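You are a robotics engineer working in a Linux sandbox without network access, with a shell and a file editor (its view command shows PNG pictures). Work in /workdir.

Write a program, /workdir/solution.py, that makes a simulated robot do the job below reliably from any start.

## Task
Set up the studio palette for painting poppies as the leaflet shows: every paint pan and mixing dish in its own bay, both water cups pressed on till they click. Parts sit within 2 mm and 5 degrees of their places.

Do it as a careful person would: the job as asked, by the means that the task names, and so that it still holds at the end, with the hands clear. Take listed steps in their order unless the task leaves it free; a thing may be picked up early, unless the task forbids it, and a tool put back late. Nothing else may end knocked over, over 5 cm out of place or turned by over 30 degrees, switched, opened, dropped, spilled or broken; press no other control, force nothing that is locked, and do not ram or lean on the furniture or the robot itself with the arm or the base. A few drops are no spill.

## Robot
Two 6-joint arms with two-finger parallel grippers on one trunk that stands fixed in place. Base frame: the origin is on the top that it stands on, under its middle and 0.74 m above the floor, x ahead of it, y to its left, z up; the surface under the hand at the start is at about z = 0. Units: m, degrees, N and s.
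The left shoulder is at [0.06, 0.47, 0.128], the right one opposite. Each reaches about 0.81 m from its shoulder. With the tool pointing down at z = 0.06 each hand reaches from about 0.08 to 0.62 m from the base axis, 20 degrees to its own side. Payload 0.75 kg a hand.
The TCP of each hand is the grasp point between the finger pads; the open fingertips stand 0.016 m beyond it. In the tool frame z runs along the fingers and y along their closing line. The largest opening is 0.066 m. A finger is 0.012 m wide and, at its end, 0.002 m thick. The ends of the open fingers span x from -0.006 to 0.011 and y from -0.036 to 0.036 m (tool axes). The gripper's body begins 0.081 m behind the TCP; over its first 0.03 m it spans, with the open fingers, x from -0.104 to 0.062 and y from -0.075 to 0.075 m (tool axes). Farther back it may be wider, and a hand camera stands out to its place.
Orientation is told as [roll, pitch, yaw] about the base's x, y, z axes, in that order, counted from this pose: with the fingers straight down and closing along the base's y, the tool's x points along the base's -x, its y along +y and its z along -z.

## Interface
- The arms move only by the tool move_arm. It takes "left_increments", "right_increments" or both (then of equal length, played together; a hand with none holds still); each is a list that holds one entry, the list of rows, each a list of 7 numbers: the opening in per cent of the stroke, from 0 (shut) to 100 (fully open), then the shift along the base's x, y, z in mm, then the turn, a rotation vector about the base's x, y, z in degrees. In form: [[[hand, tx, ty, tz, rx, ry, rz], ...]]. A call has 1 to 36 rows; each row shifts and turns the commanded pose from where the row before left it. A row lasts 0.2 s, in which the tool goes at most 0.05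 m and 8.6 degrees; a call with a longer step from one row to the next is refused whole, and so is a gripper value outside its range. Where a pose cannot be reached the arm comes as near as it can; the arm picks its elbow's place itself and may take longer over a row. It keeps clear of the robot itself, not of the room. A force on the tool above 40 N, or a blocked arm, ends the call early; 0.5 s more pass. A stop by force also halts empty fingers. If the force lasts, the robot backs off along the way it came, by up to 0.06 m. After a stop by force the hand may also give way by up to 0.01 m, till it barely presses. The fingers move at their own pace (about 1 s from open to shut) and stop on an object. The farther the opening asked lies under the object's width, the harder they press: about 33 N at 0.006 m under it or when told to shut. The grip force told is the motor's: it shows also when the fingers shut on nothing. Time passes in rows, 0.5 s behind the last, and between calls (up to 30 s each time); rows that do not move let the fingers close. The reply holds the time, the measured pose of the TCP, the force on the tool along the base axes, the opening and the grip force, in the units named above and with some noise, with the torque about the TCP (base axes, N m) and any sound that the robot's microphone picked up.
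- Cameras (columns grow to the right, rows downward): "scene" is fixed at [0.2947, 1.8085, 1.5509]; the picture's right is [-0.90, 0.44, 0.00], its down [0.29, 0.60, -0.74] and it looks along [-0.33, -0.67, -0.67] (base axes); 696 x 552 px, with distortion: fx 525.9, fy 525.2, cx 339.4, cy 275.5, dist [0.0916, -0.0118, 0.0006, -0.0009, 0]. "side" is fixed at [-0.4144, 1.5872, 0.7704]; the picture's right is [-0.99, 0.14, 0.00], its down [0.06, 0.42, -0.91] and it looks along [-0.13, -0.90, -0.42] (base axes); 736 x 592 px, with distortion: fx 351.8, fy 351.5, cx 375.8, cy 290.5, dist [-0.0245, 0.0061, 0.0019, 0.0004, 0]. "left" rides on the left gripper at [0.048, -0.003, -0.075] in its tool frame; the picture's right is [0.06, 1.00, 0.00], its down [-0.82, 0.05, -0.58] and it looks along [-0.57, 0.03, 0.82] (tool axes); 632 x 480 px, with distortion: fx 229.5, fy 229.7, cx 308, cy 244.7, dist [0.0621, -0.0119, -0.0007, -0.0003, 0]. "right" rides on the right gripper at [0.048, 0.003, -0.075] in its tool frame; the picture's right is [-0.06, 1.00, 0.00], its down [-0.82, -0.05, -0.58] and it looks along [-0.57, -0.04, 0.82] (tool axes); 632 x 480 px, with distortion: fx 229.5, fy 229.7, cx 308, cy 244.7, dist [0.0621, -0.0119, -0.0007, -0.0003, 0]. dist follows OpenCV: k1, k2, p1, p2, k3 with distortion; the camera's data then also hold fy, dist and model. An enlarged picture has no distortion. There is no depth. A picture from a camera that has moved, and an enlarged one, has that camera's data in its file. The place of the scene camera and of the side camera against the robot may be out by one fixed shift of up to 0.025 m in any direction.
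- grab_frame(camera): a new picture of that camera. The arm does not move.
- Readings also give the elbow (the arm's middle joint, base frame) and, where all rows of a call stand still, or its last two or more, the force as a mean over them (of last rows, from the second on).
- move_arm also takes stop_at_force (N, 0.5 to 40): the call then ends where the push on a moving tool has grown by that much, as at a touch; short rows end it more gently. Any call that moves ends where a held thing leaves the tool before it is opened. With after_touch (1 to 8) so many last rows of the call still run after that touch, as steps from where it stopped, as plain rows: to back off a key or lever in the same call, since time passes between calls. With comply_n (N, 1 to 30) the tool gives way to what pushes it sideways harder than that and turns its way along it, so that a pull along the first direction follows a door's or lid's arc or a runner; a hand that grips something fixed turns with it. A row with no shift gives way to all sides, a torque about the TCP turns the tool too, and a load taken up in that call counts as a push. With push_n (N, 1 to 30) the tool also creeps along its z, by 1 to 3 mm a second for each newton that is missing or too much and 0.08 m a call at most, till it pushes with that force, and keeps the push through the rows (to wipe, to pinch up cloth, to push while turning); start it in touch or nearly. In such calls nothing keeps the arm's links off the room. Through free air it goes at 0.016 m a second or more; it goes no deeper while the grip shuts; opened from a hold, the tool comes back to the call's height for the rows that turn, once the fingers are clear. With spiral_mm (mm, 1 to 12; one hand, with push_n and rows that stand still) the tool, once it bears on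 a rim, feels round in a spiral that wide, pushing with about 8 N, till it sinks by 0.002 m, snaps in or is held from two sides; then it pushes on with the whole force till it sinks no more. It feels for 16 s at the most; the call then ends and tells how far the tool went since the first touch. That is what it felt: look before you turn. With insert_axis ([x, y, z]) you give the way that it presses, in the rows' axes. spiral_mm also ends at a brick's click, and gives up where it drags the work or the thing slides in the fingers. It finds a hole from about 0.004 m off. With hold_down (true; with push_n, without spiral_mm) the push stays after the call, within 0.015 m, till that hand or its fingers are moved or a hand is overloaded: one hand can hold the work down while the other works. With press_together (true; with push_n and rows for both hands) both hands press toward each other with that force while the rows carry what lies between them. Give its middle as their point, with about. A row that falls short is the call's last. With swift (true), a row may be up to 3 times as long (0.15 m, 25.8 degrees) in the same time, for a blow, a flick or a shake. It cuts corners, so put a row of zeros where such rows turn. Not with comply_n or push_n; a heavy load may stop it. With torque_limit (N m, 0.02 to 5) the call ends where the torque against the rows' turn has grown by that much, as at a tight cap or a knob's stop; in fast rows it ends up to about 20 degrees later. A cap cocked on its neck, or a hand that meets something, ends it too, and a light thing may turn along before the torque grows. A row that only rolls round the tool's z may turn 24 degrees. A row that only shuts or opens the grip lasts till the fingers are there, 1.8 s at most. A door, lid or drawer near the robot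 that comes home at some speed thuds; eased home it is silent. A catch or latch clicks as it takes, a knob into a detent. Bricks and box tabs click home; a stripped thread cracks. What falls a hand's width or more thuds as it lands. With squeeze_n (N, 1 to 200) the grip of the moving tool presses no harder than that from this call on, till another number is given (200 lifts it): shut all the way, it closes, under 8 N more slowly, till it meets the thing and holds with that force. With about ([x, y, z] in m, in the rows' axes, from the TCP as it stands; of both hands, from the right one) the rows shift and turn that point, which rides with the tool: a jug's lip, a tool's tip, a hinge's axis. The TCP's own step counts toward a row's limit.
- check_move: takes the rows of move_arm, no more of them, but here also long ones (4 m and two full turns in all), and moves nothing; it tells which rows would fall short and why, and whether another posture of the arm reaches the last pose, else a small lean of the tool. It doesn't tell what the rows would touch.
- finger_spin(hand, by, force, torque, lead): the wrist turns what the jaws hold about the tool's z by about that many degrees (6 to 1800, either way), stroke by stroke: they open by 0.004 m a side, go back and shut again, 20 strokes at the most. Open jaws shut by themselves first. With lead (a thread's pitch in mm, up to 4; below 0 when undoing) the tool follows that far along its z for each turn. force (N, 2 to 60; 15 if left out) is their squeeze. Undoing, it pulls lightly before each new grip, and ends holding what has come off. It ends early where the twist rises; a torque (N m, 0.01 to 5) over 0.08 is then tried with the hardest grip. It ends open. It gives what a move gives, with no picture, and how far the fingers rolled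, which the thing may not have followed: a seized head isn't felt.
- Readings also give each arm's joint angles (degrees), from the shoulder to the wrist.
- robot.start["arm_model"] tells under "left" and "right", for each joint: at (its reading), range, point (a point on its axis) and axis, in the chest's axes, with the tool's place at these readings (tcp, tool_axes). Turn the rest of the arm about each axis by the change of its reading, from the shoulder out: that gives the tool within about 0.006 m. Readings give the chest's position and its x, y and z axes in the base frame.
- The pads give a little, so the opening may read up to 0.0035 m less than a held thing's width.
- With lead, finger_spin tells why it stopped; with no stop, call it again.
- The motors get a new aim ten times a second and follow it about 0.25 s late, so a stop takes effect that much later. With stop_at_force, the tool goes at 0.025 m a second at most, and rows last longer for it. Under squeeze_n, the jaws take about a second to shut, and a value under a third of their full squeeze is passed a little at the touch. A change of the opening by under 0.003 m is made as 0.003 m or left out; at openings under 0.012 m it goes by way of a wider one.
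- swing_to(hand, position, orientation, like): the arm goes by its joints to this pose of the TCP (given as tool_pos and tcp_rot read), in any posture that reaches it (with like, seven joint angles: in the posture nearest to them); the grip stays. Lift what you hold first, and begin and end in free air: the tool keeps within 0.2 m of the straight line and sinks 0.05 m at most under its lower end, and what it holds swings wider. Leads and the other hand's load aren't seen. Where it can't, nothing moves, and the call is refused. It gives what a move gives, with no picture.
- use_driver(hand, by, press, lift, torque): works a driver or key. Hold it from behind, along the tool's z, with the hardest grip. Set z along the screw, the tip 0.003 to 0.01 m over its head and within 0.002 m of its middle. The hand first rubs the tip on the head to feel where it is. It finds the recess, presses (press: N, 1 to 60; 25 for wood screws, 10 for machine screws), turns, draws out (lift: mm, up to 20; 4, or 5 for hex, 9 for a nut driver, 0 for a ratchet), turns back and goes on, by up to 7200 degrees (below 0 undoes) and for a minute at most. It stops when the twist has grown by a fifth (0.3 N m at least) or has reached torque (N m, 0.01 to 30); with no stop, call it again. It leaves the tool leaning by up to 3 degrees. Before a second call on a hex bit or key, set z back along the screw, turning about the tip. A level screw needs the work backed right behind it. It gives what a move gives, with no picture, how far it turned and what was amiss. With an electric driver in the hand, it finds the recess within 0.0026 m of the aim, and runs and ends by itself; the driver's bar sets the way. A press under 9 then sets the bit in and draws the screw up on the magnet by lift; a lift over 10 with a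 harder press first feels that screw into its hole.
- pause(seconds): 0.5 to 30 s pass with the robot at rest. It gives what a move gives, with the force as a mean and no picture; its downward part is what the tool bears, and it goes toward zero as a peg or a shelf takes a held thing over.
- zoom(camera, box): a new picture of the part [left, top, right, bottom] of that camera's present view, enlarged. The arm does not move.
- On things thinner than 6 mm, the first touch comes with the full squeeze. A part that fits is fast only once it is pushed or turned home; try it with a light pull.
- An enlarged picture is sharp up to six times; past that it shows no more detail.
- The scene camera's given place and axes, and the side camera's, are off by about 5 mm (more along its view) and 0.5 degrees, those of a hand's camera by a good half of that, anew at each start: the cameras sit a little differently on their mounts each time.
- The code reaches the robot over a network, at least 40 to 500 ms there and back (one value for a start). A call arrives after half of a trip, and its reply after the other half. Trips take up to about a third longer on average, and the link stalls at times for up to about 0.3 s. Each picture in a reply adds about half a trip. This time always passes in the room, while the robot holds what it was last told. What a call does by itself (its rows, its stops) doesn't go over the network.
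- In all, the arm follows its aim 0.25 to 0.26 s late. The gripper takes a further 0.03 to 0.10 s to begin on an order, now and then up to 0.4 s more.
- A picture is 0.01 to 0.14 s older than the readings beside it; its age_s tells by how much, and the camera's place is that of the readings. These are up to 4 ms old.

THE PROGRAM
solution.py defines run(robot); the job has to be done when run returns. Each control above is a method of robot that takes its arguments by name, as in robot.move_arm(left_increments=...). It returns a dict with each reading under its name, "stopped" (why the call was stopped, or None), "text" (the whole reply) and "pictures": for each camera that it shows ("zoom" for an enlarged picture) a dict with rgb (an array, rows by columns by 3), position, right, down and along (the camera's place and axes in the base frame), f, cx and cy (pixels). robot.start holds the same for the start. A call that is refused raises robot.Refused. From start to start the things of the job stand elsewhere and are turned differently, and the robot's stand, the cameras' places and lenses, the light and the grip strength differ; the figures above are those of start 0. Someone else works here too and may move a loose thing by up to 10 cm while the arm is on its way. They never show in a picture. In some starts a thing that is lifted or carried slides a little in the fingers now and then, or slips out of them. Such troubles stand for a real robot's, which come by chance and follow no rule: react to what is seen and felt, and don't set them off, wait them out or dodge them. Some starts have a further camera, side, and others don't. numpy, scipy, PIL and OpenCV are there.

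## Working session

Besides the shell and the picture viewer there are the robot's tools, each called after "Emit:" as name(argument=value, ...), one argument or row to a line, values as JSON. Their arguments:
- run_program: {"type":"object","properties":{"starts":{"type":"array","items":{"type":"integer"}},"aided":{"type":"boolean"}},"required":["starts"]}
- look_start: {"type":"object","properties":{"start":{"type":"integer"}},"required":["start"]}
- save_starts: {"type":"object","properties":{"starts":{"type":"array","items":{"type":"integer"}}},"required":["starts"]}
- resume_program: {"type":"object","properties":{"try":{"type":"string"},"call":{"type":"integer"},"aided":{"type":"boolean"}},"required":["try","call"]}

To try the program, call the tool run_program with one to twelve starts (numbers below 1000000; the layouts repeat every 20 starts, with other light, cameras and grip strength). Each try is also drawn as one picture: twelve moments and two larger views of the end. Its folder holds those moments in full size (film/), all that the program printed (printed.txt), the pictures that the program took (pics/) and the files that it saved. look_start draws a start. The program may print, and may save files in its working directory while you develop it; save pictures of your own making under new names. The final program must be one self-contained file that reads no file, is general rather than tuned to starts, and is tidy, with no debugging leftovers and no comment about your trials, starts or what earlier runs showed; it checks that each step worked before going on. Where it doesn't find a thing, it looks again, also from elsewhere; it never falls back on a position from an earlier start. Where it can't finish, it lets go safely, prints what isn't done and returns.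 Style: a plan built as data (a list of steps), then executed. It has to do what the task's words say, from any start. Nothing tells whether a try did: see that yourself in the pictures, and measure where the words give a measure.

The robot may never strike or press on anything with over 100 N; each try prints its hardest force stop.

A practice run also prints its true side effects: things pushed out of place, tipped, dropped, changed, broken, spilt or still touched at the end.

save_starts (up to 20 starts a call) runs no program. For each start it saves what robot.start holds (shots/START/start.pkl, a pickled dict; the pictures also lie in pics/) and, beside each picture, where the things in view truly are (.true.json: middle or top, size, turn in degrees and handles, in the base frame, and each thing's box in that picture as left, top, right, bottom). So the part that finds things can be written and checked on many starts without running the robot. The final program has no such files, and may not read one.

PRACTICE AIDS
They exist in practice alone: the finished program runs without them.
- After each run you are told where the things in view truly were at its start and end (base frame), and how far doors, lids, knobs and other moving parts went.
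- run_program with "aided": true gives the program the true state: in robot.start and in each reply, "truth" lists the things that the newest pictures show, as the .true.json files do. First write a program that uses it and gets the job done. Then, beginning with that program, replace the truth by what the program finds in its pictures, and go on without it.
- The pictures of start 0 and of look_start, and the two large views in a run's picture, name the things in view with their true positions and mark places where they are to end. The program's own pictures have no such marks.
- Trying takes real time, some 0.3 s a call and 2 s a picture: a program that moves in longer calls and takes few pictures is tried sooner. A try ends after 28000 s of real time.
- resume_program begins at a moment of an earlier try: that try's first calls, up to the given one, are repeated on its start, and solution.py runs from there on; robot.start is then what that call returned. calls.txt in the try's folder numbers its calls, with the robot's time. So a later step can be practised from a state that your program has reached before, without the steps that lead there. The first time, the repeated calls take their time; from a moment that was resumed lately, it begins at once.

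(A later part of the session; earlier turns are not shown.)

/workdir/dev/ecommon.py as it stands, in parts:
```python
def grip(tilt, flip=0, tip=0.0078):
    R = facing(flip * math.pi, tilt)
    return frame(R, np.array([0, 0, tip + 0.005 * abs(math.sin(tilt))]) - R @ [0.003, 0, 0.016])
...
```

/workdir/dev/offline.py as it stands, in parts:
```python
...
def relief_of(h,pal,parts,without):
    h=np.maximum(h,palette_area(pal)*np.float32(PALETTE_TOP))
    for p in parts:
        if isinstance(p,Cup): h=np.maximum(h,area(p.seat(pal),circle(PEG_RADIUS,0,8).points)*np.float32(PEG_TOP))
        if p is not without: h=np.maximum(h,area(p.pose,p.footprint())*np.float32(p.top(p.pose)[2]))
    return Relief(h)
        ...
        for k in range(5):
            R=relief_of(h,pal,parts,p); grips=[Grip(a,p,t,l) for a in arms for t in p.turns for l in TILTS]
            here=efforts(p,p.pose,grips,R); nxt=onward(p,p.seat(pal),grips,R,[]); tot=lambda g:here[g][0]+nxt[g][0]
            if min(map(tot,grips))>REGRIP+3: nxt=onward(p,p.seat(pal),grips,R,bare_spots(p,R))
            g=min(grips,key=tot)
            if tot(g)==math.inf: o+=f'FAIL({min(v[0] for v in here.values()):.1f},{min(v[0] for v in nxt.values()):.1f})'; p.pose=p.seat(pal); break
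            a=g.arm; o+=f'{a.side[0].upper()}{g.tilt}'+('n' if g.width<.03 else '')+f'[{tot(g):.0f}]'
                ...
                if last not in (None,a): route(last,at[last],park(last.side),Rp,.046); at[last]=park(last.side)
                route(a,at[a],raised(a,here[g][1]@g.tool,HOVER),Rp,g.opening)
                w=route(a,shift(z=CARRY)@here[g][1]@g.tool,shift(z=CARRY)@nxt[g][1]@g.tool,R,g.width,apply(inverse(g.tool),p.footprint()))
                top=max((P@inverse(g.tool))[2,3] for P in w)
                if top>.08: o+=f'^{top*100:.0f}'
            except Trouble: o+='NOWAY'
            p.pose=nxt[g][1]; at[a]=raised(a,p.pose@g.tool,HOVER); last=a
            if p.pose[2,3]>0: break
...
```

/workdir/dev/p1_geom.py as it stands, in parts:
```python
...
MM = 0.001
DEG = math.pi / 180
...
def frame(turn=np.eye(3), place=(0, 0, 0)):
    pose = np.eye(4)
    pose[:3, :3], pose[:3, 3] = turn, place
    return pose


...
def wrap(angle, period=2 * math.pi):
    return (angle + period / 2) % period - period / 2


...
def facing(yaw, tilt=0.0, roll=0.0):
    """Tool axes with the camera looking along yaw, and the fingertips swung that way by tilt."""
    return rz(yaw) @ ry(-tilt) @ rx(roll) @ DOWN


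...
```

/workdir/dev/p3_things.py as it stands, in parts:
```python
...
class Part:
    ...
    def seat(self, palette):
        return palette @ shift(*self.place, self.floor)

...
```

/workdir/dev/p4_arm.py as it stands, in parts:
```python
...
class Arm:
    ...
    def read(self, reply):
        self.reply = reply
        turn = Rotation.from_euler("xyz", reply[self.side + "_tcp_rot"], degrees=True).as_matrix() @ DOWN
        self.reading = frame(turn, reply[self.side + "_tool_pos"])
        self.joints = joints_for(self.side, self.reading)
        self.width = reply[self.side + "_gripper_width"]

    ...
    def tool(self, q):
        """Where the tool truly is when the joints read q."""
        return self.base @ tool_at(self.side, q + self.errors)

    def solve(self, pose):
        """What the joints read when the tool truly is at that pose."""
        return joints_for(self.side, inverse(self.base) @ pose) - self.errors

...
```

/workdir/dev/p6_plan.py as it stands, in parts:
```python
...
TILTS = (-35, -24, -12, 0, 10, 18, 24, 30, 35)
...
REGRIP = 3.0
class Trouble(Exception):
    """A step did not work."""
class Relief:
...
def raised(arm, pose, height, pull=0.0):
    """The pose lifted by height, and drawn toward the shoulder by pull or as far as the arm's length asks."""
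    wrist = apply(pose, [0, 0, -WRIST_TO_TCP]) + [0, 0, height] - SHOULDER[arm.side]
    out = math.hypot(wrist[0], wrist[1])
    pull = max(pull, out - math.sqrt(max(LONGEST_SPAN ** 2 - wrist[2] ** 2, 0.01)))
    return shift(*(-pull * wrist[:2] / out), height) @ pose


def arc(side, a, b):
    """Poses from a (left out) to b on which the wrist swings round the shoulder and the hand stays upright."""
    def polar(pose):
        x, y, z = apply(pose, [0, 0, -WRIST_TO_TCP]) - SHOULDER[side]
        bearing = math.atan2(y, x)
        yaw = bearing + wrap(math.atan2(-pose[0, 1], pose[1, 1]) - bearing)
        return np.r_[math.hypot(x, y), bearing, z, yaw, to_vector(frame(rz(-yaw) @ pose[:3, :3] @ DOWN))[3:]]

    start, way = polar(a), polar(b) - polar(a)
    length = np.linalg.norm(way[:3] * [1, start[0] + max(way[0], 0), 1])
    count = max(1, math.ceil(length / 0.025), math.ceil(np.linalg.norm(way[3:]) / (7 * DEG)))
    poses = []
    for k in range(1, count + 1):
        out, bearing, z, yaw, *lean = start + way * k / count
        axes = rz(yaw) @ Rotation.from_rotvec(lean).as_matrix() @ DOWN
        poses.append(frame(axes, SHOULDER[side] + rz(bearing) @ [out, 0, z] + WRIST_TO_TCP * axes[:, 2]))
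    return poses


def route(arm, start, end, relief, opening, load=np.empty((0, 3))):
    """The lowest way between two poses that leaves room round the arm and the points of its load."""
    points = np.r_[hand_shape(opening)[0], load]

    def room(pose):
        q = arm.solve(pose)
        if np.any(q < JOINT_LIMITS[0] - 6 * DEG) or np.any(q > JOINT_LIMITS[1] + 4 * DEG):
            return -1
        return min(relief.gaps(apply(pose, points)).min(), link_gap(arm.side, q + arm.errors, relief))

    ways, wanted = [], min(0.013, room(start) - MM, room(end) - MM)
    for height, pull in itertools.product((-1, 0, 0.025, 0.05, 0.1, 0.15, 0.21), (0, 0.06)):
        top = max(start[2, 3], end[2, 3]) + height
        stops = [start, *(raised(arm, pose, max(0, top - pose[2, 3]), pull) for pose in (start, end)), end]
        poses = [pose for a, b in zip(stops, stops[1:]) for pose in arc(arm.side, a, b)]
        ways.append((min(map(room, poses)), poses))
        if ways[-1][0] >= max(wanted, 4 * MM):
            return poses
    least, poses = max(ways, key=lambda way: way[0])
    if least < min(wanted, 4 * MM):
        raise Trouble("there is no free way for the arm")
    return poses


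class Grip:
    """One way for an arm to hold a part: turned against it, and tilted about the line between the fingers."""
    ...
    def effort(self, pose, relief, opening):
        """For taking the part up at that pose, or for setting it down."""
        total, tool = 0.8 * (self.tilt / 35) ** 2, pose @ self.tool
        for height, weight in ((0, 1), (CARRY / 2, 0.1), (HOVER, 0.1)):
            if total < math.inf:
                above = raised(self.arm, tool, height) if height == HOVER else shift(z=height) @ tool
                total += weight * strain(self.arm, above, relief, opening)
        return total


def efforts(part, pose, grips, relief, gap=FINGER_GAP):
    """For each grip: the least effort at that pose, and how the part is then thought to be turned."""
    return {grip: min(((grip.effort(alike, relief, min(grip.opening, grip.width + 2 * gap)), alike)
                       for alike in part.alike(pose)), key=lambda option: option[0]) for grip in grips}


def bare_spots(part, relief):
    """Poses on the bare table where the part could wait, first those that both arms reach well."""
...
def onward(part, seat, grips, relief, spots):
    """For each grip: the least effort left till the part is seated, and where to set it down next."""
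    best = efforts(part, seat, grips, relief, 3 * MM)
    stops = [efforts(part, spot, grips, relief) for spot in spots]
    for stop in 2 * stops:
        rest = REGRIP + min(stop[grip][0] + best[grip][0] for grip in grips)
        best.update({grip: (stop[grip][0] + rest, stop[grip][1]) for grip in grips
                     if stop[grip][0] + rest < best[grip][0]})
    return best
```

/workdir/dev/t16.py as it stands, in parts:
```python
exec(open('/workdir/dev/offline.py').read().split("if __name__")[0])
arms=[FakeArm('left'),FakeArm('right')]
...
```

```bash
cd /workdir; python3 - <<'E'
p='dev/offline.py'; s=open(p).read()
s=s.replace("except Trouble: o+='NOWAY'","""except Trouble:
                o+='NOWAY'; tb=sys.exc_info()[2]; f=tb.tb_next.tb_frame.f_locals; print(tb.tb_lineno,f['wanted'],[round(w[0]/MM) for w in f['ways']]); print(np.array([[*(a.solve(P)/DEG),f['room'](P)/MM] for P in f['ways'][6][1]]).round())""")
open(p,'w').write(s)
E
python3 dev/offline.py 4 15 16
```

```text
44 0.008999999999999994 [-4, -34, -34, -34, -1000, -1000, -1000, -1000, -1000, -1000, -1000, -1000, -1000, -1000]
[[    6.   -14.    86.     0.   108.     6.    26.]
 [    6.   -12.    79.     0.   113.     6.    26.]
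 [   11.   -13.    81.    -1.   110.    16.    26.]
 [   16.   -14.    82.    -2.   108.    25.    26.]
 [   21.   -15.    83.    -4.   106.    34.    26.]
 [   26.   -16.    84.    -6.   105.    42.    26.]
 [   31.   -16.    85.    -9.   104.    51.    26.]
 [   35.   -17.    87.   -12.   105.    60.    26.]
 [   40.   -18.    88.   -15.   105.    68.    26.]
 [   45.   -19.    89.   -18.   107.    77.    26.]
 [   50.   -20.    90.   -20.   109.    85.    10.]
 [   55.   -21.    91.   -23.   112.    93.    10.]
 [   60.   -22.    92.   -25.   116.   101.    -4.]
 [   65.   -22.    93.   -26.   120.   109.   -14.]
 [   69.   -23.    94.   -26.   125.   118.   -14.]
 [   74.   -24.    95.   -25.   130.   127. -1000.]
 [   74.   -25.   101.   -24.   125.   129. -1000.]
 [   74.   -26.   107.   -22.   121.   131.   -32.]
 [   74.   -27.   112.   -21.   117.   133.   -34.]
 [   74.   -27.   116.   -21.   113.   135.   -34.]
 [   74.   -27.   121.   -20.   108.   137.   -34.]
 [   74.   -26.   125.   -20.   104.   138.   -32.]
 [   74.   -25.   129.   -19.    99.   140.   -28.]
 [   74.   -24.   133.   -19.    94.   142.   -20.]
 [   74.   -22.   137.   -19.    89.   144.   -14.]
 [   74.   -19.   140.   -19.    84.   146.    -4.]
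 [   74.   -16.   142.   -19.    78.   148.    10.]]
4 7s R0n[1] L0[1] L0[1] R30[3]NOWAY L0[1] R0n[1] R0[1] L0n[5]R0[1] L0[5]R0[1] R0[1] L10[2] R0[1] L10[1] R10[1]
44 0.008999999999999994 [-4, -34, -32, -34, -32, -34, -1000, -1000, -1000, -1000, -1000, -1000, -1000, -1000]
[[    6.   -14.    86.     0.   108.     6.    26.]
 [    6.   -12.    79.     0.   113.     6.    26.]
 [   11.   -13.    80.    -0.   111.    13.    26.]
 [   16.   -13.    81.    -1.   109.    20.    26.]
 [   21.   -14.    82.    -3.   107.    27.    26.]
 [   26.   -15.    83.    -4.   106.    34.    26.]
 [   31.   -15.    84.    -6.   105.    41.    26.]
 [   36.   -16.    85.    -8.   104.    47.    26.]
 [   41.   -16.    86.   -11.   104.    54.    26.]
 [   46.   -17.    87.   -13.   104.    60.    26.]
 [   51.   -18.    87.   -16.   104.    67.    26.]
 [   56.   -18.    88.   -18.   106.    73.    10.]
 [   61.   -19.    89.   -20.   107.    79.    10.]
 [   66.   -19.    90.   -22.   109.    86.    -4.]
 [   70.   -20.    91.   -24.   112.    92.    -4.]
 [   75.   -21.    92.   -26.   115.    98.   -14.]
 [   80.   -21.    92.   -27.   118.   104.   -14.]
 [   85.   -22.    93.   -28.   121.   110.   -20.]
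 [   90.   -22.    94.   -28.   125.   116. -1000.]
 [   90.   -24.   100.   -27.   121.   119.   -24.]
 [   90.   -25.   105.   -26.   117.   121.   -28.]
 [   90.   -25.   110.   -25.   113.   123.   -32.]
 [   90.   -25.   115.   -24.   109.   125.   -32.]
 [   90.   -25.   120.   -24.   104.   127.   -32.]
 [   90.   -25.   124.   -23.   100.   129.   -28.]
 [   90.   -24.   128.   -23.    95.   131.   -24.]
 [   90.   -22.   132.   -23.    90.   133.   -20.]
 [   90.   -20.   135.   -23.    85.   135.   -14.]
 [   90.   -17.   138.   -23.    80.   137.    -4.]
 [   90.   -14.   141.   -24.    75.   140.    10.]]
15 5s R0[5]L0[1] L10[2] L18[2] R30[3]NOWAY R-12[2] R18[2] R10[2] R0[1] L10[2] R0[1] L0[1] R0[1] L-35[3] R0[1]
44 0.013 [4, 0, -1000, -1000, -1000, -1000, -1000, -1000, -1000, -1000, -1000, -1000, -1000, -1000]
[[   -6.   -14.    86.     0.   108.    -6.    26.]
 [   -6.   -12.    79.     0.   113.    -6.    26.]
 [   -7.   -11.    78.     0.   111.   -13.    26.]
 [   -7.   -10.    77.     1.   110.   -20.    26.]
 [   -8.    -8.    76.     2.   108.   -27.    26.]
 [   -9.    -7.    75.     3.   107.   -34.    26.]
 [   -9.    -6.    74.     5.   107.   -40.    26.]
 [  -10.    -4.    73.     6.   106.   -47.    26.]
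 [  -10.    -3.    71.     8.   106.   -53.    26.]
 [  -11.    -2.    70.    10.   106.   -60.    26.]
 [  -11.    -0.    69.    12.   107.   -66.    26.]
 [  -12.     1.    67.    14.   108.   -73.    26.]
 [  -12.     3.    66.    16.   110.   -79.    26.]
 [  -13.     4.    64.    18.   111.   -85.    26.]
 [  -14.     6.    62.    19.   114.   -91.    26.]
 [  -14.     7.    61.    21.   116.   -97.    26.]
 [  -15.     9.    59.    22.   119.  -103.    26.]
 [  -15.    10.    57.    22.   122.  -109.    26.]
 [  -16.    12.    55.    23.   126.  -116. -1000.]
 [  -16.    14.    52.    23.   129.  -122. -1000.]
 [  -17.    15.    50.    22.   133.  -129. -1000.]
 [  -18.    17.    47.    21.   137.  -136. -1000.]
 [  -18.    19.    45.    18.   141.  -144. -1000.]
 [  -19.    21.    41.    15.   145.  -152. -1000.]
 [  -19.    21.    47.    13.   140.  -154. -1000.]
 [  -19.    21.    52.    12.   136.  -156. -1000.]
 [  -19.    21.    56.    11.   132.  -157. -1000.]
 [  -19.    22.    59.    11.   128.  -158. -1000.]
 [  -19.    23.    61.    10.   124.  -159.    26.]
 [  -19.    24.    63.    10.   121.  -160.    26.]
 [  -19.    26.    65.    10.   118.  -160.    26.]
 [  -19.    28.    66.     9.   115.  -161.    26.]
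 [  -19.    30.    66.     9.   112.  -161.    26.]
 [  -19.    33.    66.     9.   109.  -162.    26.]
 [  -19.    36.    66.     9.   107.  -162.    26.]
 [  -19.    38.    65.     9.   105.  -163.    26.]]
16 6s R-35[3] L30[4]NOWAY L0[6]R18[2] R10[2] R30[3] R-12[2] R10[2] L-12[2] L30n[7]R0[1] R-24[2] L-12[2] R0[2] R0[1] L-35[3]
```

```bash
cd /workdir; python3 - <<'E'
p='dev/p6_plan.py'; s=open(p).read()
s=s.replace('''    ways, wanted = [], min(0.013, room(start) - MM, room(end) - MM)
    for height, pull in itertools.product((-1, 0, 0.025, 0.05, 0.1, 0.15, 0.21), (0, 0.06)):
        top = max(start[2, 3], end[2, 3]) + height
        stops = [start, *(raised(arm, pose, max(0, top - pose[2, 3]), pull) for pose in (start, end)), end]
        poses = [pose for a, b in zip(stops, stops[1:]) for pose in arc(arm.side, a, b)]
        ways.append((min(map(room, poses)), poses))
        if ways[-1][0] >= max(wanted, 4 * MM):
            return poses
    least, poses = max(ways, key=lambda way: way[0])
    if least < min(wanted, 4 * MM):
        raise Trouble("there is no free way for the arm")
    return poses
''','''    def stop(pose, height, pull, upright):
        pose = frame(facing(heading(pose)), pose[:3, 3]) if upright else pose
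        return raised(arm, pose, max(0, height - pose[2, 3]), pull)

    ways, wanted = [], min(0.013, room(start), room(end))
    for rise, upright, pull in itertools.product((0, 0.02, 0.04, 0.07, 0.11, 0.16, 0.22), (False, True), (0, 0.06, -0.08)):
        height = min(start[2, 3], end[2, 3]) + rise
        stops = [start, stop(start, height, pull, upright), stop(end, height, pull, upright), end]
        poses = [pose for a, b in zip(stops, stops[1:]) for pose in arc(arm.side, a, b)]
        ways.append((min(map(room, poses)), poses))
        if ways[-1][0] >= max(wanted - MM, 4 * MM):
            return poses
    least, poses = max(ways, key=lambda way: way[0])
    if least < min(wanted - MM, 4 * MM):
        raise Trouble("there is no free way for the arm")
    return poses
''')
s=s.replace("wrap(math.atan2(-pose[0, 1], pose[1, 1]) - bearing)","wrap(heading(pose) - bearing)")
s=s.replace('''def arc(side''','''def heading(tool):
    """The way that the hand's camera looks, across the table."""
    return math.atan2(-tool[0, 1], tool[1, 1])


def arc(side''')
s=s.replace('''    best = efforts(part, seat, grips, relief, 3 * MM)
''','''    best = dict.fromkeys(grips, (math.inf, None))
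    best.update(efforts(part, seat, [grip for grip in grips if grip.plain], relief, 3 * MM))
''')
s=s.replace("total, tool = 0.8 * (self.tilt / 35) ** 2, pose @ self.tool","total, tool = 0.8 * (self.tilt / 35) ** 2 + (0 if self.plain else 1), pose @ self.tool")
s+='''

def choose_grip(part, seat, arms, relief):
    """The grip to take the part with, and the pose that it is thought to have: straight to its seat if that is easy."""
    grips = [Grip(arm, part, *way) for arm in arms for way in itertools.product(part.turns, TILTS)]
    for attempt in ("direct", "by way of the table", "with an odd grip"):
        if attempt == "with an odd grip":
            odd = [Grip(arm, part, *way) for arm in arms
                   for way in itertools.product(part.turns, TILTS, (0, 0.22, -0.22), (0, 6, -6))]
            here = efforts(part, part.pose, [grip for grip in odd if not grip.plain], relief)
            grips += sorted(here, key=lambda grip: here[grip][0])[:12]
        here = efforts(part, part.pose, grips, relief)
        rest = onward(part, seat, grips, relief, [] if attempt == "direct" else bare_spots(part, relief))
        best = min(grips, key=lambda grip: here[grip][0] + rest[grip][0])
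        if here[best][0] + rest[best][0] < REGRIP + (2 if attempt == "direct" else 6):
            break
    if here[best][0] + rest[best][0] == math.inf:
        raise Trouble(f"no hand can take the {part.name} to its place")
    return best, here[best][1], rest[best][1], here[best][0] + rest[best][0]
'''
open(p,'w').write(s)
p='dev/offline.py'; s=open(p).read()
a=s.index("            R=relief_of(h,pal,parts,p); grips"); b=s.index("            try:\n                Rp")
s=s[:a]+'''            R=relief_of(h,pal,parts,p)
            try: g,src,dst,tot=choose_grip(p,p.seat(pal),arms,R)
            except Trouble: o+='FAIL'; p.pose=p.seat(pal); break
            a=g.arm; o+=f'{a.side[0].upper()}{g.tilt}'+('n' if g.width<.03 else '')+('' if g.plain else '*')+f'[{tot:.0f}]'
'''+s[b:].replace('here[g][1]','src').replace('nxt[g][1]','dst')
s=s.replace("; print(np.array([[*(a.solve(P)/DEG),f['room'](P)/MM] for P in f['ways'][6][1]]).round())","")
open(p,'w').write(s)
E
(python3 dev/offline.py 0 1 2 3 4 5 6 7 8 9 > v/o1.txt 2>&1 &) ; python3 dev/offline.py 10 11 12 13 14 15 16 17 18 19 > v/o2.txt 2>&1; sleep 10; cat v/o1.txt v/o2.txt
```

```text
0 5s R-24n[2] L0[1] L0[1] R0[5]L0[1] L18[2] R0[1] R0[1] R0[1] L-24[3] R10[2] L0[1] R18[2] L-24[1] R18[1]
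1 5s L-12n[2] L18[2] L24[3] R24[3] L0[6]R18[3] R-24[2] L10[2] L0[1] R0[1] R0[1] L0[2] R-12[2] R30[2] R0[1]
2 7s R0n[1] R18[2] L-12n[6]R0[1] R10[2] R0[1] R0[1] R0[1] R0[1] L0[5]R0[1] R-24[2] R18[2] R-12[2] R0[1] R0[1]
3 3s R0n[1] R18[2] L10[2] L10[2] L0[2] R10n[2] R0[2] L0[1] L0[1] R0[1] L10[2] R10[2] R0[1] R-12[1]
4 6s R0n[1] L0[1] L0[1] R30[3] L0[1] R0n[1] R0[1] L0n[5]R0[1] L0[5]R0[1] R0[1] L10[2] R0[1] L10[1] R10[1]
5 5s R0n[5]L-12n[2] L-12[2] L24[2] R30[4] R24[3] R30[3] L10[2] L10[2] L10[2] R0[1] L0[1] R-12[2] L-35[3] R0[1]
6 3s R10n[2] L0[1] L0[1] R-24[4] L0[1] R-12[2] R0[1] L0[1] L10[2] R0[1] L0[1] R0[1] L-12[1] R10[1]
7 8s R-35[4] L-24[2] L-12[2] L10[2] L-12[2] R-12n[6]L0[2] R0[5]L0[1] L0[1] L0[1] L0[1] L10[2] R10[5]L0[1] R0[1] L-24[1]
8 3s L0n[1] L18[3] L-12[2] R-12[2] L-24[3] R-12[2] R10[2] L0[1] L0[1] R0[1] L0[1] R0[1] R0[1] R10[1]
9 3s L30[3] L0[1] L0[2] R10[2] L18[2] R-12[2] R10[2] L0[1] L0[1] R0[1] L0[1] R0[1] L-24[2] R0[1]
10 10s R-35[5] R30[3] L0[6]R18[2] R-12[2] R10[2] R18[2] R10[2] L10[2] L18[2] R0[1] L10*[9]L-12[2] R0[1] R0[1] L-35[2]
11 5s R0n[1] R0[1] R30[3] R0[2] L-12[2] R30n[3] R0[5]L0[2] L0[1] L0[1] R-24[3] L18[2] R10[2] R0[1] L0[1]
12 8s R18[2] L0[5]R10[2] L-35[5] R0[1] R0[1] R0[5]L-12[2] L35[3] L0[1] L0[1] L0[1] L0[7]L-24[3] R10[2] R0[1] L0[1]
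13 3s L24n[2] L18[2] L-24[2] R-24[2] L-35[5] R18[2] R-12[2] L0[1] L10[2] R0[1] L0[1] R10[2] R0[1] R10[1]
14 7s R-35n[5] L-24[3] R18[4] R-12[2] L0n[6]R10[2] L10[2] R0[1] L-12[2] R0[1] R0[1] L-12[2] R0[3] L0[4]R0[1] R0[1]
15 5s R0[5]L0[1] L10[2] L18[2] R30[3] R-12[2] R18[2] R10[2] R0[1] L10[2] R0[1] L0[1] R0[1] L-35[3] R0[1]
16 7s R-35[3] L30[4] L0[6]R18[2] R10[2] R30[3] R-12[2] R10[2] L-12[2] L30n[7]R0[1] R-24[2] L-12[2] R0[2] R0[1] L-35[3]
17 12s L30n[3] L-12[11]R24[7] L0[8]R18[4] R-12[3] R0[3] R10[2] R-12n[5]R0[1] L18[2] R10[2] R0[1] R18[2] R0[1] R10[1] R0[1]
18 6s R0n[5]L-12n[2] L18[3] L24[4] R24[4] L0n[6]R-12[2] R-24[2] R-12[2] R10[2] L10[2] R0[1] L0[1] R10[2] R0[1] L30[2]
19 9s R10n[2] R10[2] L-24[3] R0[1] L-12[2] R35n[4] R0[5]L0[1] L10[2] L0[1] R-24[3] L-12*[8]^14L18[2] R0[1] R0[1] L0[1]
```

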